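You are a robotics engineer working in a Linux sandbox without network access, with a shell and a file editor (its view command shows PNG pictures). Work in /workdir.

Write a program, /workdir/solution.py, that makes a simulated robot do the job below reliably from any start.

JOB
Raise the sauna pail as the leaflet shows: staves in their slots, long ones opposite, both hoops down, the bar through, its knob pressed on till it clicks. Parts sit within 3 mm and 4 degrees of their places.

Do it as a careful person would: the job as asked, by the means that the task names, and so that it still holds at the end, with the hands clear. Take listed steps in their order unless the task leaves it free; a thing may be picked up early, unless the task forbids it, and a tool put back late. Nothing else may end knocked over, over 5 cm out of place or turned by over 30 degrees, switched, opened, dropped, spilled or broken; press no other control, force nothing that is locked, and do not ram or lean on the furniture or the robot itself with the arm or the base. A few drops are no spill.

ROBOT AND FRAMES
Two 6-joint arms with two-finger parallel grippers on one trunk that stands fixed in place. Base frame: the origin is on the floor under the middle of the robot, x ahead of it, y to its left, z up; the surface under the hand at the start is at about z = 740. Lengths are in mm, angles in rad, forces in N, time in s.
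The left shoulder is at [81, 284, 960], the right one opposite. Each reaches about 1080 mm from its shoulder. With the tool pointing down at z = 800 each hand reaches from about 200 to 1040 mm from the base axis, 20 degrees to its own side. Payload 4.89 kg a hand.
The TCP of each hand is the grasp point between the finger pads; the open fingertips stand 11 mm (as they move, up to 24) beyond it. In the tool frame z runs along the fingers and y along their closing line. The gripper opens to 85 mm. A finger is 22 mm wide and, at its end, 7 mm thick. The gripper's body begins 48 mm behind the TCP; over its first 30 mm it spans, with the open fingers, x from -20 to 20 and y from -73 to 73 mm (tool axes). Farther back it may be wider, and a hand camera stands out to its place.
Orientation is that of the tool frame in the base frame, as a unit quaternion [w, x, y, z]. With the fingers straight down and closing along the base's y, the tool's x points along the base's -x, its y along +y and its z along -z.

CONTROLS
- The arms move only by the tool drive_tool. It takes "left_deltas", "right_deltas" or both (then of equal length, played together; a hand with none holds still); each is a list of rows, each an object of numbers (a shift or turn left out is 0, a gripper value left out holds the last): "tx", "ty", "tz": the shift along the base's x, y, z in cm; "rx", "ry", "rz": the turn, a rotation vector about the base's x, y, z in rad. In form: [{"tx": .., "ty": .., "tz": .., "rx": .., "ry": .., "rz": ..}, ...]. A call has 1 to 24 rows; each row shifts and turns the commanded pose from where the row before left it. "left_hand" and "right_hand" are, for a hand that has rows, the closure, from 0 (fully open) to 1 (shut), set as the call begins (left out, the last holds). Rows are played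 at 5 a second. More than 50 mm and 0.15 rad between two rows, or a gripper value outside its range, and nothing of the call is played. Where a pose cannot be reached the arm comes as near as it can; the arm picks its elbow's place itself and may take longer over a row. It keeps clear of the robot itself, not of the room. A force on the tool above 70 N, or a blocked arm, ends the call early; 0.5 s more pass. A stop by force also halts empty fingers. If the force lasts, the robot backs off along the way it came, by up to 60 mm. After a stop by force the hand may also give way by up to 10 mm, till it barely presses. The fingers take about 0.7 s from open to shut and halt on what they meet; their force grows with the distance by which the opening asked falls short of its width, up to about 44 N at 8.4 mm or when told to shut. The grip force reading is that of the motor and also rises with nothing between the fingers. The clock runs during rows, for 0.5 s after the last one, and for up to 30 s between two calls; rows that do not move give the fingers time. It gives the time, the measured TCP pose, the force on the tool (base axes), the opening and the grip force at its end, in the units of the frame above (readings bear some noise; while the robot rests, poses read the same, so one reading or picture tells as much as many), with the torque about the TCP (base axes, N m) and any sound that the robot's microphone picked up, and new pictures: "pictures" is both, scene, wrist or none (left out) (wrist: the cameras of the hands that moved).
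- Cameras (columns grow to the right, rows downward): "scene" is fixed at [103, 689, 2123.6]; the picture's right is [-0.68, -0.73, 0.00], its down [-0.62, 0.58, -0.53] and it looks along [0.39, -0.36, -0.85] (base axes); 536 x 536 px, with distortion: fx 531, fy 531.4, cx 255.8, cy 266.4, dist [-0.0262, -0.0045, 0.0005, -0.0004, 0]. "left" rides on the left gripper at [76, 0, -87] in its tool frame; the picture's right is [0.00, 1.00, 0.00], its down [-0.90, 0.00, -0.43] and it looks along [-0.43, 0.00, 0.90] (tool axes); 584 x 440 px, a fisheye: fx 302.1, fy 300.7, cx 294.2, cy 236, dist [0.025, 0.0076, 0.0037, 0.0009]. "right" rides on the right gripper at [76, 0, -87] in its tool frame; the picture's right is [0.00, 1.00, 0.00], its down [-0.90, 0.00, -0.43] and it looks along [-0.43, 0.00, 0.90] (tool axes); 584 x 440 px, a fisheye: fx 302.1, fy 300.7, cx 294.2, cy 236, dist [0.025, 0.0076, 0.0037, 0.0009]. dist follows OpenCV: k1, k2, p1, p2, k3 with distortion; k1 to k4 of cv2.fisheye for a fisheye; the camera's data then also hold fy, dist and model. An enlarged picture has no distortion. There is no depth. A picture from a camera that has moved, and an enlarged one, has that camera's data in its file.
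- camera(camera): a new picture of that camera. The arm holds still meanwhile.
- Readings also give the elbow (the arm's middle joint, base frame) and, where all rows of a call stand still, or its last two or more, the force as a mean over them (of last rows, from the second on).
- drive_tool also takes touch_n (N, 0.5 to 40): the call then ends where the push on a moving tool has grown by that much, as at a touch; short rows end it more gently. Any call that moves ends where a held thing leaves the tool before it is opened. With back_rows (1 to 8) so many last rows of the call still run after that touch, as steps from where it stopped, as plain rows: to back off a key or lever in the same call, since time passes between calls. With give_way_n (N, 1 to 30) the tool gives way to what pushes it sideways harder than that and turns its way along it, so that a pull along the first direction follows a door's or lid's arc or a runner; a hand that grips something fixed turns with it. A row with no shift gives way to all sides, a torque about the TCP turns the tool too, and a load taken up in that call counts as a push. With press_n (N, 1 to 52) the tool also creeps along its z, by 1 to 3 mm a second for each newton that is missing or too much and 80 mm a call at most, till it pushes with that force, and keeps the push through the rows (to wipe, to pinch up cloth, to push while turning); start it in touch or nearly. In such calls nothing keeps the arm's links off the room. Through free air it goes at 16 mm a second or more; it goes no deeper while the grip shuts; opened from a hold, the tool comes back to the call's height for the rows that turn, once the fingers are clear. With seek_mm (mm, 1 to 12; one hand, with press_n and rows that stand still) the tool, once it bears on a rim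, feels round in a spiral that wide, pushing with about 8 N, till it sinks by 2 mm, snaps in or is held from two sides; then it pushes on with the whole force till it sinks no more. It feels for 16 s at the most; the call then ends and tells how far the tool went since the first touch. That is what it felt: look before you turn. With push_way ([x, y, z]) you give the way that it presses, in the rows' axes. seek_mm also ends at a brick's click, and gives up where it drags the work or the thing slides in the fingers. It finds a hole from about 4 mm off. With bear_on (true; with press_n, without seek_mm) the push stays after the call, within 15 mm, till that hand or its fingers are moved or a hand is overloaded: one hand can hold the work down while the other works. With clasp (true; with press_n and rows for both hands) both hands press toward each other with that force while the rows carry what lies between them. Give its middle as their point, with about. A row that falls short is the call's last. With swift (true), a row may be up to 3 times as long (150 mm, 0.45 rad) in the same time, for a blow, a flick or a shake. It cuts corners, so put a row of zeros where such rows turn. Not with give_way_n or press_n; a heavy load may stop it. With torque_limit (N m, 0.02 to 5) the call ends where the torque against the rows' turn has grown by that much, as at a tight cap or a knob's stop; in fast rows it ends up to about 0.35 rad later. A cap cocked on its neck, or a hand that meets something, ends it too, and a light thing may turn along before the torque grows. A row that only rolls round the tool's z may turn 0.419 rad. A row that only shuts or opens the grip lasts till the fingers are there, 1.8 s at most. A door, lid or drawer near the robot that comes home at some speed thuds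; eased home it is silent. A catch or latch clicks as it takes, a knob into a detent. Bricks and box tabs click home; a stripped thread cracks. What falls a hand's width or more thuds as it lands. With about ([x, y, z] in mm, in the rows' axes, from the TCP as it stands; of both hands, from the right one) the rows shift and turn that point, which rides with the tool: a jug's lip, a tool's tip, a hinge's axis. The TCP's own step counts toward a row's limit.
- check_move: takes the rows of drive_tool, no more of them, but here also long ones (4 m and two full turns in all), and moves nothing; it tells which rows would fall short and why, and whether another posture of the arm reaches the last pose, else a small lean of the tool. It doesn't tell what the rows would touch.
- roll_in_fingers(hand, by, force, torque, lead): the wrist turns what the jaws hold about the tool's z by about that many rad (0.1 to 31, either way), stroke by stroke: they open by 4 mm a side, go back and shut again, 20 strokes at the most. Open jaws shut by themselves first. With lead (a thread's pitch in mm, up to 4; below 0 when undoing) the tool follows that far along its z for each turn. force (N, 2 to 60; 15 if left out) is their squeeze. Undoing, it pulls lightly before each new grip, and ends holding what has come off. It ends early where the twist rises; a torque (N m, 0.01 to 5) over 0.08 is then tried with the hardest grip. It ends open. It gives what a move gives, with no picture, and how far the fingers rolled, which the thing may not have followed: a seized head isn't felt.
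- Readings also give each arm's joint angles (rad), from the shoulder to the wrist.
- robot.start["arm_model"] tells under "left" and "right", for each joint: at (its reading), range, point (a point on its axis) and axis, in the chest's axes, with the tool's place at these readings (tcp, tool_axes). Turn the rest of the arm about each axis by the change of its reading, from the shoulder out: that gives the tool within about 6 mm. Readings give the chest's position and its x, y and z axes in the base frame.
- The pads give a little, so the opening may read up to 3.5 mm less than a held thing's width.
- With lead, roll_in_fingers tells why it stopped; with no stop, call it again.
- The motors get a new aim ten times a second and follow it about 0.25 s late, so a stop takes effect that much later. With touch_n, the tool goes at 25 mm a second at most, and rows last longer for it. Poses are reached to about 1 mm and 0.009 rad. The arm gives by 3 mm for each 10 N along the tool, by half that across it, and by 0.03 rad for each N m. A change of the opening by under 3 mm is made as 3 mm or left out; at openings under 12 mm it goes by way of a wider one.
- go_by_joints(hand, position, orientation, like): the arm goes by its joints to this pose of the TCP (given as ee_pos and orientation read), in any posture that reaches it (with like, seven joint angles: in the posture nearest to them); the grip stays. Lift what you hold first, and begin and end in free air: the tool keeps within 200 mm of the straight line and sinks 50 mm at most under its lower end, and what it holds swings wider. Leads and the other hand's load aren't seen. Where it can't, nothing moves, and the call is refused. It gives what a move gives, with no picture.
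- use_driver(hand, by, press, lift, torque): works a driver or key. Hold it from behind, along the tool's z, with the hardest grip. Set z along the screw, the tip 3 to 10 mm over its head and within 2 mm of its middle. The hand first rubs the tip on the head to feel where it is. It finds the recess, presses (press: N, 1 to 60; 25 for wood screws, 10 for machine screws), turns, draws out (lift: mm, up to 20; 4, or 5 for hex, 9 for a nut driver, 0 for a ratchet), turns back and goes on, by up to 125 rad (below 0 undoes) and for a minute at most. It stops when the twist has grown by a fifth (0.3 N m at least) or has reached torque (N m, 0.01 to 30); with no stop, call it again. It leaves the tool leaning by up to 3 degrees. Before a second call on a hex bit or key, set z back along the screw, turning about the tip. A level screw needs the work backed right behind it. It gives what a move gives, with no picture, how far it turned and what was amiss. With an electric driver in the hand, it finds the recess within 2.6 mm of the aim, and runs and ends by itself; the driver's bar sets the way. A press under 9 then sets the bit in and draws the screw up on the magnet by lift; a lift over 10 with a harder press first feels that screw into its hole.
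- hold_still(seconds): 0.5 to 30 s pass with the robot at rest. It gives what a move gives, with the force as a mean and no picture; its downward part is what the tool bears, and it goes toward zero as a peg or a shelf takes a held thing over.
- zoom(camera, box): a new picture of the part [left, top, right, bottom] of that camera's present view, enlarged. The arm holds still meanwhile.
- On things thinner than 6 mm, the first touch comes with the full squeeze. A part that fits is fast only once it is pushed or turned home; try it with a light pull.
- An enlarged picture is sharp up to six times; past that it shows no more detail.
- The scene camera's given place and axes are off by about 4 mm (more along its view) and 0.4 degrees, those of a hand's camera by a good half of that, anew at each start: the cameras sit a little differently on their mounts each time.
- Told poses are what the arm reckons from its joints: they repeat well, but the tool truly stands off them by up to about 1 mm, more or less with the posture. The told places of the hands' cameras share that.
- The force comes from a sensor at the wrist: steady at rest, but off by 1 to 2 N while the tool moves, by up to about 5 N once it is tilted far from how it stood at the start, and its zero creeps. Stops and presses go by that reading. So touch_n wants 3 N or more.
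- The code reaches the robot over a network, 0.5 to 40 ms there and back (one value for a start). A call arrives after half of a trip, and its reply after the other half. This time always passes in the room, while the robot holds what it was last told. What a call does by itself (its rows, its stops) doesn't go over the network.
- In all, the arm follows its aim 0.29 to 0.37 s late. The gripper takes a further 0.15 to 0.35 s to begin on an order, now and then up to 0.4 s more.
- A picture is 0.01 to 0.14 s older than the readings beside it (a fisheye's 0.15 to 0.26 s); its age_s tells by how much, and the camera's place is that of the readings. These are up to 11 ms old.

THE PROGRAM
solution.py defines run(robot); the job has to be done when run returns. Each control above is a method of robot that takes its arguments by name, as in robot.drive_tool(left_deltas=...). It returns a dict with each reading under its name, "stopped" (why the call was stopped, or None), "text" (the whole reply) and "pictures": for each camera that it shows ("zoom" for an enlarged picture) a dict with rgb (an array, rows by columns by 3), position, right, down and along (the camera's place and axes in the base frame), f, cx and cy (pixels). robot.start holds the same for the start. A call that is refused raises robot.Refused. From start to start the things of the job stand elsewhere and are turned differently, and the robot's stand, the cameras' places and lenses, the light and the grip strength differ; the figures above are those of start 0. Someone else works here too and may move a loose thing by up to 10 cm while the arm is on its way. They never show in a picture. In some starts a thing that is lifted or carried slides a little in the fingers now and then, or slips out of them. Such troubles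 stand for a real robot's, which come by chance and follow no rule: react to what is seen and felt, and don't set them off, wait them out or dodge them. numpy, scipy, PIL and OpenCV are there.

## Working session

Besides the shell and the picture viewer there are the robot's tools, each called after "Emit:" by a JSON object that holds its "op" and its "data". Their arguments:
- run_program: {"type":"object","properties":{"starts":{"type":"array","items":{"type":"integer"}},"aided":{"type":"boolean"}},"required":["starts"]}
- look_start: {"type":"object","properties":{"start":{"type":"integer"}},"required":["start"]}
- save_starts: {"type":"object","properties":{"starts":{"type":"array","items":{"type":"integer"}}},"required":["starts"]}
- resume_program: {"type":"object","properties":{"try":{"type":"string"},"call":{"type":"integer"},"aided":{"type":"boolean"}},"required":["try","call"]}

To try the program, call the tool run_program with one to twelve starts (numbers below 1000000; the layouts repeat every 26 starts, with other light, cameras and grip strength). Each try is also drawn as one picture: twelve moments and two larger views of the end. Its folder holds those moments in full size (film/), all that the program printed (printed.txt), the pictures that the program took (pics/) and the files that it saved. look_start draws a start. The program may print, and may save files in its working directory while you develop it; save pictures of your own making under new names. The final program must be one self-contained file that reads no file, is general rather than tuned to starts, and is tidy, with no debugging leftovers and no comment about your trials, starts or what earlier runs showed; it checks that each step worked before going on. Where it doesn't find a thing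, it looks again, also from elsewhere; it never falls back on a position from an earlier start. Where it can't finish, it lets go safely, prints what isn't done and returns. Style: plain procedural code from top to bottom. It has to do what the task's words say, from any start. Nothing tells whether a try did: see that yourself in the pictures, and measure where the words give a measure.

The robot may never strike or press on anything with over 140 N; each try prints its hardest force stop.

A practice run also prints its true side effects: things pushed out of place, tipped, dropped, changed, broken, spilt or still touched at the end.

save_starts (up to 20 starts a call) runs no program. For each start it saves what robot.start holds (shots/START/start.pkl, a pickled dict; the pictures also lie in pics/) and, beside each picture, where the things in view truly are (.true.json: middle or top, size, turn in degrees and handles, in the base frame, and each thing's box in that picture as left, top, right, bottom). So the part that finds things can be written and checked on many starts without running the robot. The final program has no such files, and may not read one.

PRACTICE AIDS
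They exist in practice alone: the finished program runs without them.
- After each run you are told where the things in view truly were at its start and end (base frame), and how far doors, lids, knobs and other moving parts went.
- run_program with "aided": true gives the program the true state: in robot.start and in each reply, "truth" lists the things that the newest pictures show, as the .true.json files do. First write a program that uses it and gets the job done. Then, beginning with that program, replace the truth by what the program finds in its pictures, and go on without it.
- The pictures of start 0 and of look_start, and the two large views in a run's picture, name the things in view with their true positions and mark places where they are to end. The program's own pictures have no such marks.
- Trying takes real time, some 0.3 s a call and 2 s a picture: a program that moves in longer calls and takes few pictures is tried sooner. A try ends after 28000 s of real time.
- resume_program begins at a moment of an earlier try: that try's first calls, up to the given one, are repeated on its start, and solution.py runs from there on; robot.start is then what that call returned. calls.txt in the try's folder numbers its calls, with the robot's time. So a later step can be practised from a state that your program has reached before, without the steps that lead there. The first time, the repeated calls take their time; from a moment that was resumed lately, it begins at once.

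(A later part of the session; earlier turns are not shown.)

```bash
cd /workdir && cat dev/p9_rest.py
```

```text
# ---------------------------------------------------------------- fetching hoops, bar and knob
BAR_HOME = pose_of([0, UPPER_RADIUS, HOLE_HEIGHT], axes_from(-EY, EX))


def thing_way(name, hand):
    """Poses of a thing at the pail: where it starts on its way in, and how far the hand takes it."""
    base = world["bases"][hand]
    if name in HOOP_SIZES:
        return [base @ shift(z=TOP["long"] + 25), base @ shift(z=TOP["short"] + 13 - HOOP_SIZES[name][2])]
    if name == "bar":
        return [base @ BAR_HOME @ shift(z=-BAR_LENGTH - 20), base @ BAR_HOME]
    return [base @ BAR_HOME @ shift(z=BAR_LENGTH + 110), base @ BAR_HOME @ shift(z=2 * UPPER_RADIUS)]


def thing_grasps(name):
    """Tool poses, in a thing's frame and short of their roll round its axis, with their costs and the width."""
    if name in HOOP_SIZES:
        inner, outer, height = HOOP_SIZES[name]
        return tool_on([(inner + outer) / 2, 0, height], -EZ, np.array([EX, -EX]), 4.5, 11), np.zeros(2), 4.5
    width, way = (2 * HEAD_RADIUS, 1) if name == "bar" else (2 * KNOB_RADIUS, -1)
    pitch, side = grid(np.radians([0, 15, 30, 45, 60]), [1, -1])
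    along = np.cos(pitch)[:, None] * EX + np.sin(pitch)[:, None] * way * EZ
    depth = 7 - 4 * pitch
    back = 1.5 + 11 * np.cos(pitch) + depth * np.sin(pitch)
    T = tool_on(-way * back[:, None] * EZ, along, side[:, None] * EY, width, depth)
    return T, ((pitch - (0.26 if name == "bar" else 0.8)) / 0.4) ** 2 + 2 * (way * T[:, 2, 0] > 0), width


def rolled(grasps):
    """The grasps in all their rolls round the z axis; the roll is the first index."""
    return np.array([turned(k * np.pi / 16 * EZ) @ grasps for k in range(32)])


def fitting_grasp(name, hand, grasp, width):
    """Cost and roll of a grasp with which the hand can best take the thing on its way at the pail."""
    grasps, boxes = rolled(grasp), scene_boxes(name)
    start, end = (S @ grasps for S in thing_way(name, hand))
    good = reaches(hand, end, start)
    good[good] = hand_gap(end[good], width + 14, boxes) > -1
    good[good] = box_gaps(link_balls(forward(hand, inverse(hand, end[good]))[1]), boxes).min(1, initial=30) > 10
    cost = 0.3 * joint_cost(inverse(hand, end), inverse(hand, rest_pose(hand))) + 2 * (1 + end[:, 2, 2])
    cost = np.where(good, cost + (6 - hand_gap(end, width + 40, boxes, 6.0)) / 8, np.inf)
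    return cost.min(), grasps[cost.argmin()]


def plan_thing(name, S):
    """The best way to take a thing at the pose S so that the same hand can fit it."""
    grasps, costs, width = thing_grasps(name)
    best = {"cost": np.inf}
    for hand in {"bar": ["left"], "knob": ["right"]}.get(name, HANDS):
        cost = np.tile(costs + [fitting_grasp(name, hand, grasp, width)[0] for grasp in grasps], 32)
        T = (S @ rolled(grasps)).reshape(-1, 4, 4)
        cost = np.where(T[:, 2, 2] < -0.45, cost + 30 * T[:, 2, 1] ** 2 + jitter(len(T)), np.inf)
        total, _, k = best_grasp(T, cost, width + 22, width, {hand: 0}, scene_boxes(name), thing_boxes(name, S), 0.5)
        if total < best["cost"]:
            best = {"cost": total, "hand": hand, "tool": T[k], "opening": width + 22, "width": width}
            best["info"] = (T[k][:3, 2], T[k][:3, 0])  #DEV
    if not np.isfinite(best["cost"]):
        raise Trouble("the %s can't be taken where it is" % NAMES[name])
    return best


def look_for_thing(robot, name):
    """Finds a thing where it was last, else round there, else anywhere on the bench; the last look is a close one."""
    things, near = world["things"], 55.0 if name == "knob" else 125.0
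    radius = near if name in things else None
    for _ in range(7):
        if radius:
            centre = np.append(apply(things[name], middle_of(name))[:2], TABLE + 12)
            views = look_at(robot, "left" if centre[1] > 0 else "right", centre, radius, max(200, 1.9 * radius))
            grade, T = find_thing(name, views, centre, radius)
        else:
            world["surveys"] += 1
            views = [view for _, views in survey(robot, 0.7 * world["surveys"]) for view in views]
            grade, T = find_thing(name, views, world["base"][:3, 3] + 60 * EX, np.array([360, 680]))
        if grade < 0.55:
            radius = near + 120 if radius == near else None
            continue
        things[name] = T
        if radius == near and length(apply(T, middle_of(name))[:2] - centre[:2]) < 30:
            return T
        radius = near
    raise Trouble("the %s wasn't found" % NAMES[name])


def require_hold(hand):
    if not holds(hand):
        raise Trouble("the part slipped out of the %s hand" % hand)


def bring(robot, name):
    """Takes a thing to the pail and looks how it sits in the hand. Gives the hand and its pose in the thing's frame."""
    hand = next((hand for hand in HANDS if arms[hand]["held"]), None)
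    if hand is None:
        S = look_for_thing(robot, name)
        plan = plan_thing(name, S)
        pick_up(robot, name, S, plan)
        hand = plan["hand"]
        del world["things"][name]
    held, other = arms[hand]["held"], OTHER[hand]
    cost, grasp = fitting_grasp(name, hand, invert(held["grip"]), held["width"])
    hold(hand, name, invert(grasp), held["width"])
    way = thing_way(name, hand)
    watching = watching_pose(other, apply(way[0], middle_of(name)), EY if name == "knob" else EX, [S @ grasp for S in way])
    trace("bring", name, hand, round(cost, 1), (way[1] @ grasp)[:3, 3], (way[1] @ grasp)[:3, 2], inverse(hand, way[1] @ grasp)[0])  #DEV
    move(robot, {hand: way[0] @ grasp, other: watching}, {other: OPEN}, still=2)
    require_hold(hand)
    locate_held(robot, hand, hand)
    return hand, invert(arms[hand]["held"]["grip"])


def let_go(robot, hand):
    width = arms[hand]["held"]["width"]
    forget_load(hand)
    set_width(robot, hand, width + 14)


def view_pail(robot, points, eyes):
    """Views of points at the pail from eyes, given as hand and place from the points' middle.

    Points, places and the views' cameras are in the pail's frame.
    """
    target, views = (points.min(0) + points.max(0)) / 2, []
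    for hand, eye in eyes:
        base, other = world["bases"][hand], OTHER[hand]
        other_q = posture(other)[None] if arms[other]["engaged"] else None
        T = look_pose(hand, apply(base, target), apply(base, target + eye), other_q=other_q)
        if T is not None and travel(robot, {hand: T}, {hand: OPEN}, still=2):
            views.append(take_view(robot, hand, apply(base, points)))
            views[-1]["told"] = invert(base) @ views[-1]["told"]
    if len(views) < 2:
        raise Trouble("no place to look at the pail from")
    return views


# ---------------------------------------------------------------- the hoops
def lower_hoop(robot, name):
    """Lowers a hoop round the staves as far as the fingers can go, and lets it slide from there."""
    hand, grasp = bring(robot, name)
    high, _ = thing_way(name, hand)
    tips = apply(grasp, fingertip(arms[hand]["width"]) * EZ)[2]
    go(robot, hand, high @ grasp)
    world["at pail"] = name
    trimmed = np.eye(4)
    for height in (TOP["long"] + 5, TOP["long"] - 20, TOP["short"] + 10, TOP["short"] + 2 - tips):
        T = world["bases"][hand] @ shift(z=height) @ grasp
        left = reach_down(robot, hand, trimmed @ T, 4.0)
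        trace("   down", height, left, (invert(world["bases"][hand]) @ held_pose(hand))[:3, 3], arms[hand]["force"], arms[hand]["moment"], world["calls"])  #DEV
        if left > 3:
            break
        if height > TOP["short"]:
            trimmed = trim(robot, hand, T, invert(grasp)[:3, 3], trimmed)
    require_hold(hand)
    if height - 3 + left > TOP["long"] - 15:
        go(robot, hand, high @ grasp, step=10.0)
        raise Trouble("the %s didn't pass the long staves" % NAMES[name])
    let_go(robot, hand)
    go(robot, hand, shift(z=90) @ arms[hand]["aim"])


def spot_hoop(name, views):
    """Grade and pose, in the pail's frame, of the hoop as it hangs round the staves."""
    _, outer, height = HOOP_SIZES[name]
    z, tilt, way = grid(np.arange(HOOP_SEATS[name], TOP["long"], 3), np.radians([0, 3, 6, 10, 15]), np.arange(8) * np.pi / 4)
    poses, darkness = pose_of(z[:, None] * EZ, rotation(tilt[:, None] * heading(way))), 0
    for view in views:
        ring, light = circle(outer)[::3], np.log(view["rgb"][..., 1] + np.float32(15))
        ring = ring[(unit(camera_pose(view)[:3, 3] - ring) * unit(ring)).sum(1) > 0.3]
        for level, weight in ((0.2 * height, -1), (0.8 * height, -1), (-4, 1), (height + 7, 1)):
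            darkness = darkness + weight * sample(light, project(view, apply(poses, ring + level * EZ))).mean(1)
    starts = [shift(z=HOOP_SEATS[name])] + [poses[k[darkness[k].argmax()]] for k in np.array_split(np.arange(len(z)), 10)]
    fits = [fit_model(MODELS[name], T, views, (4, 2.5, 1.5, 1.0), 0, (3, 3, 3, 0.05, 0.05, 0.001), [(WALL, np.eye(4))]) for T in starts]
    trace("hoop", name, "views", views[0].get("n"), [(round(float(g), 2), round(float(T[2, 3]))) for T, g in fits], max(fits, key=lambda f: f[1])[0][:3, 2:].T.ravel())  #DEV
    T, grade = max(fits, key=lambda fit: fit[1])
    return grade, T


def press_hoop(robot, name, T):
    """Presses with shut fingers on the high side of a hoop that has stuck at the pose T in the pail's frame."""
    inner, _, height = HOOP_SIZES[name]
    angle, tilt = grid(np.arange(32) * np.pi / 16, np.radians([10, 18, 28]))
    out = heading(angle)
    corners = apply(T, (inner + 0.4) * out + height * EZ)
    along = -np.cos(tilt)[:, None] * EZ - np.sin(tilt)[:, None] * out
    tools = tool_on(corners, along, np.cross(out, EZ), 0, 0) @ shift(x=11)
    stroke = np.minimum(corners[:, 2] - height - HOOP_SEATS[name], 25) + 5
    best, boxes = (np.inf, None, None), scene_boxes(name)
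    for hand in HANDS:
        way = [world["bases"][hand] @ pose_of(far * out + np.reshape(up, (-1, 1)) * EZ) @ tools
               for far, up in ((30, 90), (15, 12), (0, 8), (0, -stroke))]
        good = reaches(hand, *way)
        for poses in way:
            good[good] = hand_gap(poses[good], 0, boxes) > -1
        cost = 4 * tilt - corners[:, 2] + 0.5 * joint_cost(inverse(hand, way[2]), inverse(hand, rest_pose(hand)))
        cost = np.where(good, cost + 2 * np.cos(angle - world["pressed at"]), np.inf)
        if cost.min() < best[0]:
            best, k = (cost.min(), hand, [poses[cost.argmin()] for poses in way]), cost.argmin()
    _, hand, way = best
    if hand is None:
        raise Trouble("the %s can't be reached where it sticks" % NAMES[name])
    world["pressed at"] = angle[k]
    move(robot, {hand: way[0]}, {hand: 0})
    go(robot, hand, way[1])
    reach_down(robot, hand, way[2])
    trimmed = trim(robot, hand, way[2], fingertip(0) * EZ)
    left = reach_down(robot, hand, trimmed @ way[3], 18.0)
    trace("   pressed", hand, np.degrees([angle[k], tilt[k]]), "stroke", stroke[k], "left", left, arms[hand]["force"])  #DEV
    go(robot, hand, way[1], way[0], step=15.0)


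def fit_hoop(robot, name):
    """One move towards having the hoop down on its seat."""
    if world["at pail"] != name or any(arms[hand]["held"] for hand in HANDS):
        lower_hoop(robot, name)
    points = np.vstack([around(z * EZ, 108) for z in (-8, TOP["long"])])
    grade, T = spot_hoop(name, view_pail(robot, points, [(hand, (x, y * SIDE[hand], 150)) for x, y in ((-220, 130), (60, 250)) for hand in HANDS]))
    if grade < 0.45:
        world["at pail"] = None
        raise Trouble("the %s isn't round the staves" % NAMES[name])
    if apply(T, circle(HOOP_SIZES[name][0]))[:, 2].max() > HOOP_SEATS[name] + 2.5:
        press_hoop(robot, name, T)
    else:
        world["things"][name] = world["base"] @ T
        world["fitted"].append(name)


# ---------------------------------------------------------------- the bar
HOLE = np.array([-1.5, 0, HOLE_HEIGHT])
HOLES = np.array([apply(slot_frame(slot), HOLE) for slot in LONG_SLOTS])
EARS = [(STAVES["long"], slot_frame(slot)) for slot in LONG_SLOTS]


def spot_hole(views, k, bar):
    """The middle of the left or the right long stave's hole, in the pail's frame."""
    fits = [fit_model(EAR, EARS[k][1] @ turned(lean * EY), views, (3, 1.8, 1.0), 0, (0.3, 0.3, 0.7, 0.01, 0.02, 0.015),
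                      [(MODELS["bar"], bar)]) for lean in 0.022 * np.arange(-3, 5)]
    T, grade = max(fits, key=lambda fit: fit[1])
    trace("   ear", k, round(grade, 2), apply(T, HOLE) - HOLES[k])  #DEV
    if grade < 0.4:
        raise Trouble("a long stave wasn't seen clearly")
    return apply(T, HOLE)


def view_bar(robot):
    points = np.stack(grid([-25, 25], [-120, 135], [HOLE_HEIGHT - 35, TOP["long"] + 8]), -1)
    return view_pail(robot, points, [("right", (-30, -90, 240)), ("left", (-220, 70, 70)), ("right", (-220, -70, 70))])


def spot_bar(views, guesses):
    """Grade and pose, in the pail's frame, of the bar as it lies in the holes."""
    fits = [fit_model(MODELS["bar"], T, views, (6, 3, 1.8, 1.0), -0.7, (6, 6, 6, 0.05, 0.05, 0.001), EARS) for T in guesses]
    bar, grade = max(fits, key=lambda fit: fit[1])
    trace("   bar views", views[0].get("n"), round(grade, 2), "head", bar[:3, 3], "tip", apply(bar, BAR_LENGTH * EZ))  #DEV
    return grade, bar


def sight_tip(robot, k):
    """Looks closely at a hole and the held bar's tip. Gives the hole in the pail's frame and from the tip."""
    base, eyes = world["bases"]["left"], [("right", (-210, -17, 60)), ("right", (-25, -17, 215))]
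    world["from above"] = not world["from above"]
    points = HOLES[k] + np.stack(grid([-25, 25], [-40, 75], [-28, 33]), -1)
    views = view_pail(robot, points, eyes[::-1] if world["from above"] else eyes)
    require_hold("left")
    guess = invert(base) @ held_pose("left")
    fits = [fit_model(TIP, guess @ turned(sag * guess[0, :3]), views, (4, 2.5, 1.5, 1.0), -0.7, (1.5, 1.5, 2, 0.03, 0.03, 0.001), EARS)
            for sag in 0.025 * np.arange(-3, 6)]
    bar, grade = max(fits, key=lambda fit: fit[1])
    trace("   tip views", views[0]["n"], round(grade, 2), apply(bar, BAR_LENGTH * EZ) - HOLES[k], "moved in hand", (apply(bar, [[0, 0, 0], [0, 0, BAR_LENGTH]]) - apply(guess, [[0, 0, 0], [0, 0, BAR_LENGTH]])).ravel())  #DEV
    if grade < 0.45:
        raise Trouble("the bar wasn't seen clearly")
    hold("left", "bar", invert(arms["left"]["pose"]) @ base @ bar, arms["left"]["held"]["width"])
    hole = spot_hole(views, k, bar)
    return hole, hole - apply(bar, BAR_LENGTH * EZ)


def guide_bar(robot, holes, tip_y):
    """Brings the held bar, by the readings, in line with the holes and its tip to this y of the pail's frame."""
    base, way = world["bases"]["left"], unit(holes[1] - holes[0])
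    head = holes[0] + way * ((tip_y - holes[0, 1]) / way[1] - BAR_LENGTH)
    for gain in (1.0, 0.7, 0.6, 0.5):
        bar = invert(base) @ held_pose("left")
        change = invert(bar) @ pose_of(head, axes_from(way, bar[:3, 1]))
        ends = np.array([[0, 0, 0], [0, 0, BAR_LENGTH]])
        misses = apply(change, ends) - ends
        trace("      guide", tip_y, misses.ravel(), arms["left"]["force"])  #DEV
        if length(misses[:, :2]).max() < 0.8 and abs(misses[0, 2]) < 2:
            return
        change = pose_of(gain * change[:3, 3], rotation(gain * turn_between(np.eye(4), change)))
        if reach_down(robot, "left", base @ bar @ change @ invert(base @ bar) @ arms["left"]["aim"], 6.0) > 4:
            raise Trouble("the bar met something")
        require_hold("left")


def push_bar(robot, tip_y):
    """Moves the held bar along its length till its tip is at this y of the pail's frame."""
    way = apply(invert(world["bases"]["left"]) @ held_pose("left"), BAR_LENGTH * EZ)[1] - tip_y
    left = reach_down(robot, "left", pose_of(way * held_pose("left")[:3, 2]) @ arms["left"]["aim"], 4.0)
    trace("      push", round(way, 1), "left", left, arms["left"]["force"])  #DEV
    require_hold("left")


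def pass_hole(robot, k, holes):
    """Gets the bar's tip through the first or the second hole, whose place in holes is brought up to date."""
    before = HOLES[k, 1] + 14
    for aside in 1.8 * np.array([(0, 0, 0), (0, 0, 0), (0, 0, 1), (0, 0, -1), (1, 0, 0), (-1, 0, 0)]):
        guide_bar(robot, holes, before)
        for _ in range(3):
            holes[k], off = sight_tip(robot, k)
            guide_bar(robot, holes + np.outer(np.arange(2) >= k, aside), before)
            if length(off[::2]) < 3:
                break
        push_bar(robot, max(HOLES[k, 1] - 24, UPPER_RADIUS - BAR_LENGTH))
        _, off = sight_tip(robot, k)
        if off[1] > 0 and length(off[::2]) < 4:
            return
        push_bar(robot, before)
    raise Trouble("the bar didn't find its hole")


def thread_bar(robot, name):
    """One move towards having the bar through both long staves, with its head at the left one."""
    holes = HOLES.copy()
    if world["at pail"] != name:
        _, grasp = bring(robot, name)
        go(robot, "left", thing_way(name, "left")[0] @ grasp)
        world["at pail"] = name
    elif not arms["left"]["held"]:
        views = view_bar(robot)
        grade, bar = spot_bar(views, [turned(sag * EX, HOLES[0]) @ BAR_HOME @ shift(z=-out)
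                                      for sag in (0, 0.12, 0.24, -0.2) for out in range(0, 130, 10)])
        if grade < 0.5 or length(apply(invert(bar), HOLES[0])[:2]) > 6:
            world["at pail"] = None
            world["things"].pop(name, None)
            raise Trouble("the bar isn't in the pail")
        world["things"][name] = world["bases"]["left"] @ bar
        off = spot_hole(views, 1, bar) - apply(bar, BAR_LENGTH * EZ)
        if off[1] > 0 and length(off[::2]) < 4.5:
            world["bar"] = bar
            world["fitted"].append(name)
            return
        take(robot, name, world["things"][name], plan_thing(name, world["things"][name]))
        require_hold("left")
    world["things"].pop(name, None)
    arms["left"]["engaged"] = True
    for k in (0, 1):
        tip_y = apply(invert(world["bases"]["left"]) @ held_pose("left"), BAR_LENGTH * EZ)[1]
        if k == 1 or tip_y > HOLES[0, 1] - 12:
            for y in np.arange(tip_y - 45, HOLES[k, 1] + 30, -45):
                guide_bar(robot, holes, y)
            pass_hole(robot, k, holes)
    world["things"][name] = held_pose("left")
    let_go(robot, "left")
    back_off(robot, "left")


# ---------------------------------------------------------------- the knob
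def clicked():
    return "snap" in world["heard"] or "click" in world["heard"]


def spot_knob(views):
    """The bar's pose in the pail's frame, and how far the knob is from home; None if it isn't on the bar."""
    grade, bar = spot_bar(views, [BAR_HOME @ shift(z=z) for z in (-12, -6, 0, 6)])
    if grade < 0.4:
        raise Trouble("the bar wasn't seen in its place")
    fits = [fit_model(MODELS["knob"], bar @ shift(z=2 * UPPER_RADIUS + out), views, (3, 1.8, 1.0), -0.7,
                      (1, 1, 3, 0.03, 0.03, 0.001), EARS) for out in (0, 4, 8)]
    knob, grade = max(fits, key=lambda fit: fit[1])
    trace("   knob", round(grade, 2), (invert(bar) @ knob)[:3, 3])  #DEV
    return bar, (invert(bar) @ knob)[2, 3] - 2 * UPPER_RADIUS if grade > 0.5 else None


def stand_fingers(robot, hand, y, clear):
    """Stands the shut fingers on the bar's axis, coming from the hand's own side up to this y of the pail's frame."""
    side = SIDE[hand]
    T = world["bases"][hand] @ tool_on(np.array([0, y + 11 * side, HOLE_HEIGHT - 1.5]), -EZ, side * EX, 0, 7)[0]
    move(robot, {hand: shift(y=side * (clear + 12), z=55) @ T}, {hand: 0})
    go(robot, hand, shift(y=side * (clear + 12)) @ T, shift(y=side * clear) @ T)
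    trimmed = trim(robot, hand, shift(y=side * clear) @ T, fingertip(0) * EZ, way=0 * EY)
    reach_down(robot, hand, trimmed @ T, 4.0)
    trace("   fingers", hand, arms[hand]["pose"][:3, 3] - T[:3, 3], arms[hand]["force"])  #DEV
    return T


def start_knob(robot, grasp):
    """Slides the held knob onto the bar's tip as far as it goes lightly, and lets go of it."""
    tip = apply(world["bar"], BAR_LENGTH * EZ) * [1, 0, 1] + (UPPER_RADIUS - BAR_LENGTH) * EY
    tip = world["bases"]["right"] @ pose_of(tip, BAR_HOME[:3, :3])
    move(robot, {"right": tip @ shift(z=35) @ grasp})
    for aside in 2.0 * np.array([(0, 0), (1, 0), (-1, 0), (0, 1), (0, -1)]):
        reach_down(robot, "right", tip @ shift(*aside, 5) @ grasp, 3.0)
        trimmed = trim(robot, "right", tip @ shift(*aside, 5) @ grasp, invert(grasp)[:3, 3], way=EY)
        reach_down(robot, "right", trimmed @ tip @ shift(*aside, -11) @ grasp, 3.5)
        require_hold("right")
        at = (invert(tip) @ held_pose("right"))[:3, 3]
        trace("   started", aside, at, arms["right"]["force"], arms["left"]["force"])  #DEV
        if at[2] < -5.5 or clicked():
            world["at pail"] = "knob"
            world["things"]["knob"] = held_pose("right")
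            let_go(robot, "right")
            back_off(robot, "right")
            return
    reach_down(robot, "right", tip @ shift(z=35) @ grasp, 3.0)
    raise Trouble("the knob didn't find the bar's tip")


def squeeze(robot, home):
    """Presses with the right hand, up to a little beyond its pose home, while the left holds its place against it."""
    rest, aims = ({hand: arms[hand][key] for hand in HANDS} for key in ("pose", "aim"))
    for _ in range(40):
        off = {hand: (arms[hand]["pose"] - rest[hand])[:3, 3] for hand in HANDS}
        force = max(arms["left"]["force"][1], -arms["right"]["force"][1])
        beyond = (arms["right"]["pose"] - home)[1, 3] - off["left"][1]
        trace("   press", round(beyond, 1), off["right"], arms["right"]["force"], "left", off["left"], arms["left"]["force"])  #DEV
        if clicked() or force > 55 or beyond > 3 + 0.15 * force:
            break
        steps = {"left": -off["left"] * [0.5, 0.9, 0.5], "right": -off["right"] * [0.5, 0, 0.5] + 1.6 * EY}
        if drive(robot, {hand: [pose_of(steps[hand]) @ arms[hand]["aim"]] for hand in HANDS})["stopped"]:
            break
    aims["right"] = shift(y=-3) @ aims["right"]
    ways = {hand: [pose_of(t * (aims[hand] - arms[hand]["aim"])[:3, 3]) @ arms[hand]["aim"] for t in np.linspace(0.2, 1, 5)] for hand in HANDS}
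    drive(robot, ways)


def press_knob(robot, name):
    """One move towards having the knob home: the left hand backs the bar's head while the right presses."""
    if world["at pail"] == name:
        world["bar"], out = spot_knob(view_bar(robot))
        if out is None:
            world["at pail"] = None
            world["things"].pop(name, None)
            raise Trouble("the knob isn't on the bar")
        if out < 2.5 and (clicked() or world["presses"] > 1):
            world["fitted"].append(name)
            return
    else:
        _, grasp = bring(robot, name)
        snapshot()  #DEV
    world["heard"] = ""
    try:
        stand_fingers(robot, "left", UPPER_RADIUS + HEAD_LENGTH + 0.5, 16)
        arms["left"]["engaged"] = True
        if arms["right"]["held"]:
            start_knob(robot, grasp)
        if not clicked():
            squeeze(robot, stand_fingers(robot, "right", -UPPER_RADIUS - KNOB_LENGTH, 14))
            world["presses"] += 1
    finally:
        arms["left"]["engaged"] = False
        ways = {hand: [shift(y=SIDE[hand] * y, z=z) @ arms[hand]["aim"] for y, z in ((8, 0), (20, 0), (20, 30), (20, 60))] for hand in HANDS}
        drive(robot, ways)


# ---------------------------------------------------------------- truing up
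def set_upright(robot, k):
    """Takes the left or the right long stave by its top, which sets it upright between the pads."""
    hand = HANDS[k]
    options = world["bases"][hand] @ EARS[k][1] @ tool_on([HOLE[0], 0, TOP["long"]], -EZ, np.array([EX, -EX]), 11, 10.5)
    costs = np.where(reaches(hand, options), joint_cost(inverse(hand, options), posture(hand)), np.inf)
    T = options[costs.argmin()]
    move(robot, {hand: shift(z=55) @ T}, {hand: 38})
    go(robot, hand, shift(z=18) @ T)
    trimmed = trim(robot, hand, shift(z=18) @ T, fingertip(11) * EZ, way=0 * EZ)
    if reach_down(robot, hand, trimmed @ T, 4.0) < 4:
        set_width(robot, hand, 0)
        trace("   upright", k, arms[hand]["width"], arms[hand]["force"], (arms[hand]["pose"] - T)[:3, 3])  #DEV
        set_width(robot, hand, 30)
    go(robot, hand, shift(z=60) @ arms[hand]["aim"], step=15.0)


def true_up(robot, name):
    """Looks whether long staves, bar and knob sit in their places, and sets upright a stave that leans."""
    views = view_bar(robot)
    bar, out = spot_knob(views)
    if out is None:
        raise Trouble("the knob wasn't seen in its place")
    leans = [length((spot_hole(views, k, bar) - HOLES[k])[:2]) for k in (0, 1)]
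    if max(leans) < 2.4 and abs(bar[1, 3] - UPPER_RADIUS) < 2.2:
        world["fitted"].append(name)
        return
    for k in np.argsort(leans)[::-1]:
        if leans[k] > min(1.5, max(leans) - 0.1):
            set_upright(robot, k)
```

```bash
cd /workdir && cat dev/p7_plan.py; cat dev/e7.py dev/e8.py
```

```text
# ---------------------------------------------------------------- what stands in the way
BENCH = box(np.eye(4), (0, -1500, TABLE - 100), (2000, 1500, TABLE))


def stave_boxes(stave):
    T, top = stave["pose"], TOP[stave["kind"]]
    return [box(T, (-7, -17, 0), (6.5, 17, STEP)), box(T, (-7, -16.5, STEP), (4, 16.5, top)), box(T, (-4, -10, -TENON), (4, 10, 0))]


def thing_boxes(name, T):
    if name in HOOP_SIZES:
        inner, outer, height = HOOP_SIZES[name]
        return [box(T @ turned(k * np.pi / 10 * EZ), (inner - 1, -15, 0), (outer, 15, height)) for k in range(20)]
    if name == "bar":
        return [box(T, (-6, -6, 0), (6, 6, BAR_LENGTH)), box(T, (-12, -12, -HEAD_LENGTH), (12, 12, 0))]
    return [box(T, (-13, -13, 0), (13, 13, KNOB_LENGTH))]


def standing_stave(slot, kind, base=None):
    return {"kind": kind, "pose": (world["base"] if base is None else base) @ slot_frame(slot)}


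def scene_boxes(*left_out):
    """Boxes round everything on the bench but the staves, or the things by name, that are left out."""
    staves = [stave for stave in world["staves"] if not any(stave is other for other in left_out)]
    staves += [standing_stave(slot, kind) for slot, kind in world["placed"].items()]
    things = [part for name, T in world["things"].items() if name not in left_out for part in thing_boxes(name, T)]
    return world["fixed"] + things + [part for stave in staves for part in stave_boxes(stave)]


def obstacles():
    """What a travelling arm keeps clear of: a layer over the bench and whatever stands out of it."""
    layer = box(np.eye(4), (0, -1500, TABLE), (2000, 1500, TABLE + world["layer"]))
    tall = [(T, half) for T, half in scene_boxes() if T[2, 3] + np.abs(T[2, :3]) @ half > TABLE + world["layer"]]
    return [layer] + tall


def lies_on(upper, lower):
    """Whether one stave keeps another from being lifted."""
    points = apply(lower["pose"], np.stack(grid([0], [-15, 0, 15], np.arange(-8, TOP[lower["kind"]], 6)), -1))
    T = upper["pose"]
    return upper is not lower and blocked(STAVES[upper["kind"]], apply(invert(T), points + 6 * EZ), 0 * points + T[2, :3], -1.5).any()


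# ---------------------------------------------------------------- choosing grasps
def tool_on(points, along, closing, width, depth):
    """Tool poses whose fingertips, shut to this width, reach depth beyond the points."""
    return pose_of(points + unit(along) * np.reshape(depth - fingertip(width), (-1, 1)), axes_from(along, closing))


def approach(T):
    """Poses on the way down to a grasp, from the highest on."""
    return [shift(z=55) @ T @ shift(z=-35), shift(z=25) @ T @ shift(z=-35), T @ shift(z=-35), T @ shift(z=-15), T]


def best_grasp(T, cost, opening, width, hands, boxes, own=(), least=1.0):
    """The cheapest of the tool poses T that a hand reaches with its fingers clear: cost, hand, index.

    The fingers are open to opening on their way, and shut to width; own are boxes round the thing itself.
    """
    tips = np.concatenate([hand_balls(opening)[:60][hand_balls(opening)[:60, 2] > fingertip(opening) - 9]])
    shut = hand_balls(width)[:60]
    shut = shut[shut[:, 2] > fingertip(width) - 4]
    costs = np.array([cost + 0.25 * np.nan_to_num(np.where(reaches(hand, T, approach(T)[0]), joint_cost(
        inverse(hand, T), inverse(hand, rest_pose(hand))), np.inf), nan=np.inf, posinf=np.inf) + hands[hand] for hand in hands])
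    k = np.flatnonzero(np.isfinite(costs.min(0)))
    k = k[box_gaps(carried_balls(T[k], shut), [BENCH] + boxes, 1.0).min(1) > 0.7]
    gap = box_gaps(carried_balls(T[k], tips), boxes, 5.0).min(1)
    k, gap = k[gap > least], gap[gap > least]
    costs = costs[:, k] + 0.12 * (5 - gap) ** 2
    order = np.argsort(costs, axis=None)[:1500]
    for first in range(0, len(order), 30):
        rows, columns = np.unravel_index(order[first:first + 30], costs.shape)
        clear = np.isfinite(costs[rows, columns])
        for step in reversed(approach(T[k[columns]])):
            clear[clear] = hand_gap(step[clear], opening, [BENCH] + boxes + list(own)) > least
        for row, column in zip(rows[clear], columns[clear]):
            hand = list(hands)[row]
            balls = np.concatenate([link_balls(forward(hand, inverse(hand, T[k[column]]))[1])[0],
                                    carried_balls(T[k[column]], hand_balls(opening)[-8:])])
            if box_gaps(balls, [BENCH] + boxes).min() > 6:
                return costs[row, column], hand, k[column]
    return np.inf, None, None


def plan_pick(stave, hands, boxes):
    """The best way to pick a stave up: its cost, hand, tool pose, opening and the width to be felt."""
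    S, top, best = stave["pose"], TOP[stave["kind"]], {"cost": np.inf}
    upright = abs(S[2, 2]) > 0.8
    for skews, openings in (([0], (20, 11)), ([-0.6, -0.3, 0.3, 0.6], (42,))):
        for axis, width in ((1, 35.0), (0, 12.0)):
            if abs(S[2, axis]) > 0.75 or best["cost"] < 6 and any(skews):
                continue
            if upright:
                places, depths = [top - 12 if S[2, 2] > 0 else 8], [12]
            else:
                places, depths = np.arange(8, top - 6, 10), [9, 5.5, 3.5, 1.5, -1, -3.5] if axis else [12, 6, 0, -6]
            place, pitch, roll, skew, side, depth = grid(
                places, np.radians([0, -12, 12, -25, 25, -38, 38, -50, 50]),
                np.radians([0, -6, 6, -12, 12] + ([-25, 25] if abs(S[2, axis]) > 0.2 else [])), skews, [1, -1], depths)
            closing = rotation(skew[:, None] * EZ) @ S[:3, axis]
            down = unit(closing * closing[:, 2:] - EZ)
            lean = rotation(roll[:, None] * np.cross(closing, down))
            along = (lean @ rotation(pitch[:, None] * closing) @ down[..., None])[..., 0]
            closing = (lean @ closing[..., None])[..., 0] * side[:, None]
            T = tool_on(apply(S, place[:, None] * EZ), along, closing, width, depth)
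            bite = depth + (7 if axis else 17) + 8 * np.abs(np.sin(pitch)) - 17 * np.abs(np.sin(roll)) * axis
            cost = ((pitch / 0.6) ** 2 + (roll / 0.17) ** 2 + 4 * (skew != 0) + 3 * np.abs(skew) + 1 - along[:, 2] ** 2
                    + np.where(bite < 5, np.inf, np.clip(12 - bite, 0, None) ** 2 / 12))
            cost += axis if upright else ((place - 0.42 * top) / 30) ** 2 + 2 * (place > top - 48)
            for spare in openings:
                if best["cost"] > cost.min() + 1.5 + (spare < 15):
                    total, hand, k = best_grasp(T, cost + (spare < 15), width + spare, width, hands, boxes, stave_boxes(stave))
                    if total < best["cost"]:
                        best = {"cost": total, "hand": hand, "tool": T[k], "opening": width + spare, "width": width}
                        best["info"] = (place[k], np.degrees([pitch[k], roll[k], skew[k]]).round(), depth[k])  #DEV
    return best


def top_grasps(kind):
    """Tool poses, in the stave's frame, that take it by the faces at its top, with their costs."""
    tilt, aside, side = grid(np.radians([0, -8, 8, -16, 16, -26, 26, -38, 38]), [0, -5, 5], [1, -1])
    points = np.stack([0 * aside - 1.5, aside, 0 * aside + TOP[kind] - 16], -1)
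    along = rotation(tilt[:, None] * EX) @ -EZ
    return tool_on(points, along, side[:, None] * EX, 11, 13 - 8 * np.abs(tilt)), (tilt / 0.3) ** 2 + np.abs(aside) / 8


def passing_grasps():
    """Tool poses, in the stave's frame, that leave its top to the other hand, with their costs and widths."""
    tilt, side = grid(np.radians([0, -25, 25, -50, 50]), [1, -1])
    foot = tool_on(10 * EZ, rotation(tilt[:, None] * EX) @ EZ, side[:, None] * EX, 14, 11)
    place, way, lean, hand_side = grid([44, 30], [1, -1], np.radians([0, -20, 20]), [1, -1])
    middle = tool_on(place[:, None] * EZ, way[:, None] * (rotation(lean[:, None] * EY) @ EX), hand_side[:, None] * EY, 35, 11)
    costs = np.concatenate([tilt ** 2, 0.3 + lean ** 2 + (44 - place) / 40])
    return np.concatenate([foot, middle]), costs, np.array([14.0] * len(foot) + [35.0] * len(middle))


def way_in(hand, slot):
    """A stave's poses on its way into the slot: high up, low outside the ring, over the slot and home."""
    home = world["bases"][hand] @ slot_frame(slot)
    return [home @ shift(15, 0, TOP["short"] + TENON + 8), home @ shift(15, 0, TENON + 6), home @ shift(z=TENON + 5), home]


def can_stand(hand, slot, grasps, gap=2.0):
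    """Which of the tool poses, given in the stave's frame, let the hand stand a stave in the slot."""
    high, low, over, home = (T @ grasps for T in way_in(hand, slot))
    boxes, good = scene_boxes(), reaches(hand, home, over, low, high)
    for T, width in ((home, 22), (shift(z=20) @ home, 22), (shift(z=50) @ home, 22), (low, 11), (shift(z=30) @ low, 11)):
        good[good] = hand_gap(T[good], width, boxes) > gap
    good[good] = box_gaps(link_balls(forward(hand, inverse(hand, home[good]))[1]), boxes).min(1, initial=30) > 10
    return good


def hands_apart(grip, width, grasps, openings):
    """Which grasps, in the stave's frame, leave room beside a hand that holds the stave with this grip."""
    holder = carried_balls(invert(grip), np.concatenate([hand_balls(width), hand_balls(width + 20)]))
    return np.array([min(ball_gap(carried_balls(T @ shift(z=-back), hand_balls(opening)), holder) for back in (0, 20)) > 3
                     for T, opening in zip(grasps, openings)], bool)


def next_grasps(giver, slot):
    """Grasps for the other hand, best first: one for the slot if there is any, else one to pass the stave back from."""
    held = arms[giver]["held"]
    grasps, costs = top_grasps(held["kind"])
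    widths = np.full(len(grasps), 11.0)
    good = can_stand(OTHER[giver], slot, grasps)
    good[good] = hands_apart(held["grip"], held["width"], grasps[good], widths[good] + 20)
    if good.any():
        q = inverse(OTHER[giver], way_in(OTHER[giver], slot)[3] @ grasps)
        costs = costs + 0.25 * joint_cost(q, inverse(OTHER[giver], rest_pose(OTHER[giver])))
    else:
        grasps, costs, widths = passing_grasps()
        good = hands_apart(held["grip"], held["width"], grasps, widths + 20)
    return [(grasps[k], widths[k]) for k in np.argsort(costs) if good[k]]


def jitter(count):
    """Costs that make a choice come out differently after each trouble."""
    return min(world["troubles"], 3) * np.random.default_rng(world["troubles"]).random(count)


ATTITUDES = Rotation.random(2500, random_state=0).as_matrix()


def meeting_pose(giver, grasp, width):
    """The giver's tool pose for handing its load over, where the taker's pose in the load's frame is grasp."""
    taker, base = OTHER[giver], world["base"][:3, 3]
    to_taker = arms[giver]["held"]["grip"] @ grasp
    R = ATTITUDES[(ATTITUDES[:, 2, 2] < 0.15) & (ATTITUDES[:, 2] @ to_taker[:3, 2] < 0.15)]
    places = base + np.stack(grid([-70, 10], [-230, 230], [150, 210]), -1)
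    T = pose_of(places[:, None], R).reshape(-1, 4, 4)
    poses = {giver: [T, T @ shift(z=-70)], taker: [T @ to_taker @ shift(z=-60), T @ to_taker]}
    good = reaches(giver, *poses[giver]) & reaches(taker, *poses[taker])
    q = {hand: [inverse(hand, pose[good]) for pose in poses[hand]] for hand in HANDS}
    T = T[good]
    cost = (T[:, 2, 3] - base[2]) / 100 - (T[:, 0, 3] - base[0]) / 300
    for hand in HANDS:
        cost += 0.4 * joint_cost(q[hand][0], posture(hand)) + 0.6 * joint_cost(q[hand][0], inverse(hand, rest_pose(hand)))
    boxes = obstacles()
    for k in np.argsort(cost + jitter(len(cost)))[:60]:
        links = {hand: link_balls(forward(hand, q[hand][hand == taker][k])[1]) for hand in HANDS}
        if (all(room_gap(hand, np.array([a[k] for a in q[hand]]), boxes).min() > 20 for hand in HANDS)
                and all(ball_gap(links[hand], arm_balls(OTHER[hand], q[OTHER[hand]][hand != taker][k]))[0] > 45 for hand in HANDS)):
            return T[k]
    return None


def watching_pose(hand, target, facing, other_poses):
    """A tool pose from which the camera sees target at close range, about along facing or against it."""
    other_q, ways = inverse(OTHER[hand], np.array(other_poses)), heading(np.arange(18) * np.pi / 9)
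    own_side = unit((arms[hand]["root"] - target) * [1, 1, 0] + 300 * SIDE[hand] * EY)
    for way in ways[np.argsort(jitter(len(ways)) / 2 - np.abs(ways @ facing) - ways @ own_side)[:8]]:
        T = look_pose(hand, target, target + 230 * way + 120 * EZ, other_q=other_q)
        if T is not None:
            return T
    return None


def parking_pose(hand):
    """A tool pose that lays the held stave down in a free place away from the base."""
    held, base = arms[hand]["held"], world["base"][:3, 3]
    grip, middle = held["grip"], stave_middle(held["kind"])
    axis = int(np.abs(grip[1, :2]).argmin())
    up = -np.sign(grip[2, axis]) * np.eye(3)[axis]
    x, y, turn, level = grid(np.arange(-200, 260, 20), SIDE[hand] * np.arange(-100, 620, 20), np.arange(12) * np.pi / 6, [0, 22])
    R = rotation(turn[:, None] * EZ) @ axes_from(up, EZ).T
    centres = np.stack([base[0] + x, base[1] + y, TABLE + level + (7, 17)[axis]], -1)
    S = pose_of(centres - R @ middle, R)
    T = S @ invert(grip)
    good = (np.hypot(x, y) > 215) & reaches(hand, T, shift(30, 0, 0) @ T, shift(z=70) @ T)
    S, T, level = S[good], T[good], level[good]
    cost = length((T - arms[hand]["pose"])[:, :3, 3]) / 300 + 0.3 * joint_cost(inverse(hand, T), posture(hand))
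    others = np.array([stave_centre(stave) for stave in world["staves"]] + [base])
    cost += np.clip(130 - length(apply(S, middle)[:, None] - others).min(1), 0, None) / 60
    hoops = [box(P, (-90, -90, 0), (90, 90, 30)) for name, P in world["things"].items() if name in HOOP_SIZES]
    boxes = scene_boxes() + hoops
    feet = np.stack(grid([0], [0], [-4, middle[2], 2 * middle[2] + 4], [0]), -1)
    room = np.stack(grid([0], [0], np.linspace(0, 2 * middle[2], 9), [1]), -1)
    room[2:7, 3] = 14
    flat = [(P, half) for P, half in boxes if P[2, 3] + np.abs(P[2, :3]) @ half > TABLE + 22.9]
    for k in np.array_split(np.argsort(cost), len(cost) // 1500 + 1):
        under = carried_balls(S[k], feet)
        under[..., 2] = TABLE + 20
        k = k[(level[k] == 0) | (box_gaps(under, world["racks"]).max(1) < -1)]
        margin = carried_balls(S[k], room) + [0, 0, 0, 24]
        k = k[np.where(level[k] == 0, box_gaps(margin, boxes, 1.0).min(1), box_gaps(margin, flat, 1.0).min(1)) > 0]
        k = [i for i in k if all(cv2.pointPolygonTest(world["bench"], tuple(p[:2]), True) > 35 for p in apply(S[i], feet[:, :3]))]
        for i in k[:40]:
            if hand_gap(np.array([shift(z=z) @ T[i] for z in (2, 30)]), held["width"] + 16, boxes).min() > 1:
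                return T[i]
    return None
def run(robot):
    try:
        get_ready(robot)
        raise_staves(robot)
        snapshot()
        print("done", world["calls"])
    except Trouble as t:
        print("stopped", t, len(world["placed"]))
def resume_state(robot, path):
    w, a, nv = pickle.load(open(path, "rb")); world.update(w); arms.update(a)
    for hand in HANDS: arms[hand].setdefault("engaged", False)
    for k, v in {"at pail": None, "fitted": [], "pressed at": 0.0, "from above": False, "heard": "", "presses": 0}.items(): world.setdefault(k, v)
    read(robot.start)


def run(robot):
    import glob
    for f in sorted(glob.glob("/workdir/runs/*/state_*.pkl"))[::-1]:
        w, a, _ = pickle.load(open(f, "rb"))
        if abs(w["clock"] - robot.start["clock"]) < 1 and length(a["left"]["pose"][:3, 3] - robot.start["left_ee_pos"]) < 2: break
    else:
        print("no state"); return
    resume_state(robot, f)
    try:
        for name, step in (("wide", fit_hoop), ("narrow", fit_hoop), ("bar", thread_bar), ("knob", press_knob), ("pail", true_up)):
            world["troubles"] = 0
            if name in world["fitted"]: continue
            for _ in range(8):
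                try:
                    step(robot, name)
                except Trouble as t:
                    trace("TROUBLE", t); world["troubles"] += 1
                    if world["troubles"] > 1: raise
                    recover(robot)
                if name in world["fitted"]: break
            snapshot()
    except Trouble as t:
        print(t)
    move(robot, {h: rest_pose(h) for h in HANDS})
```

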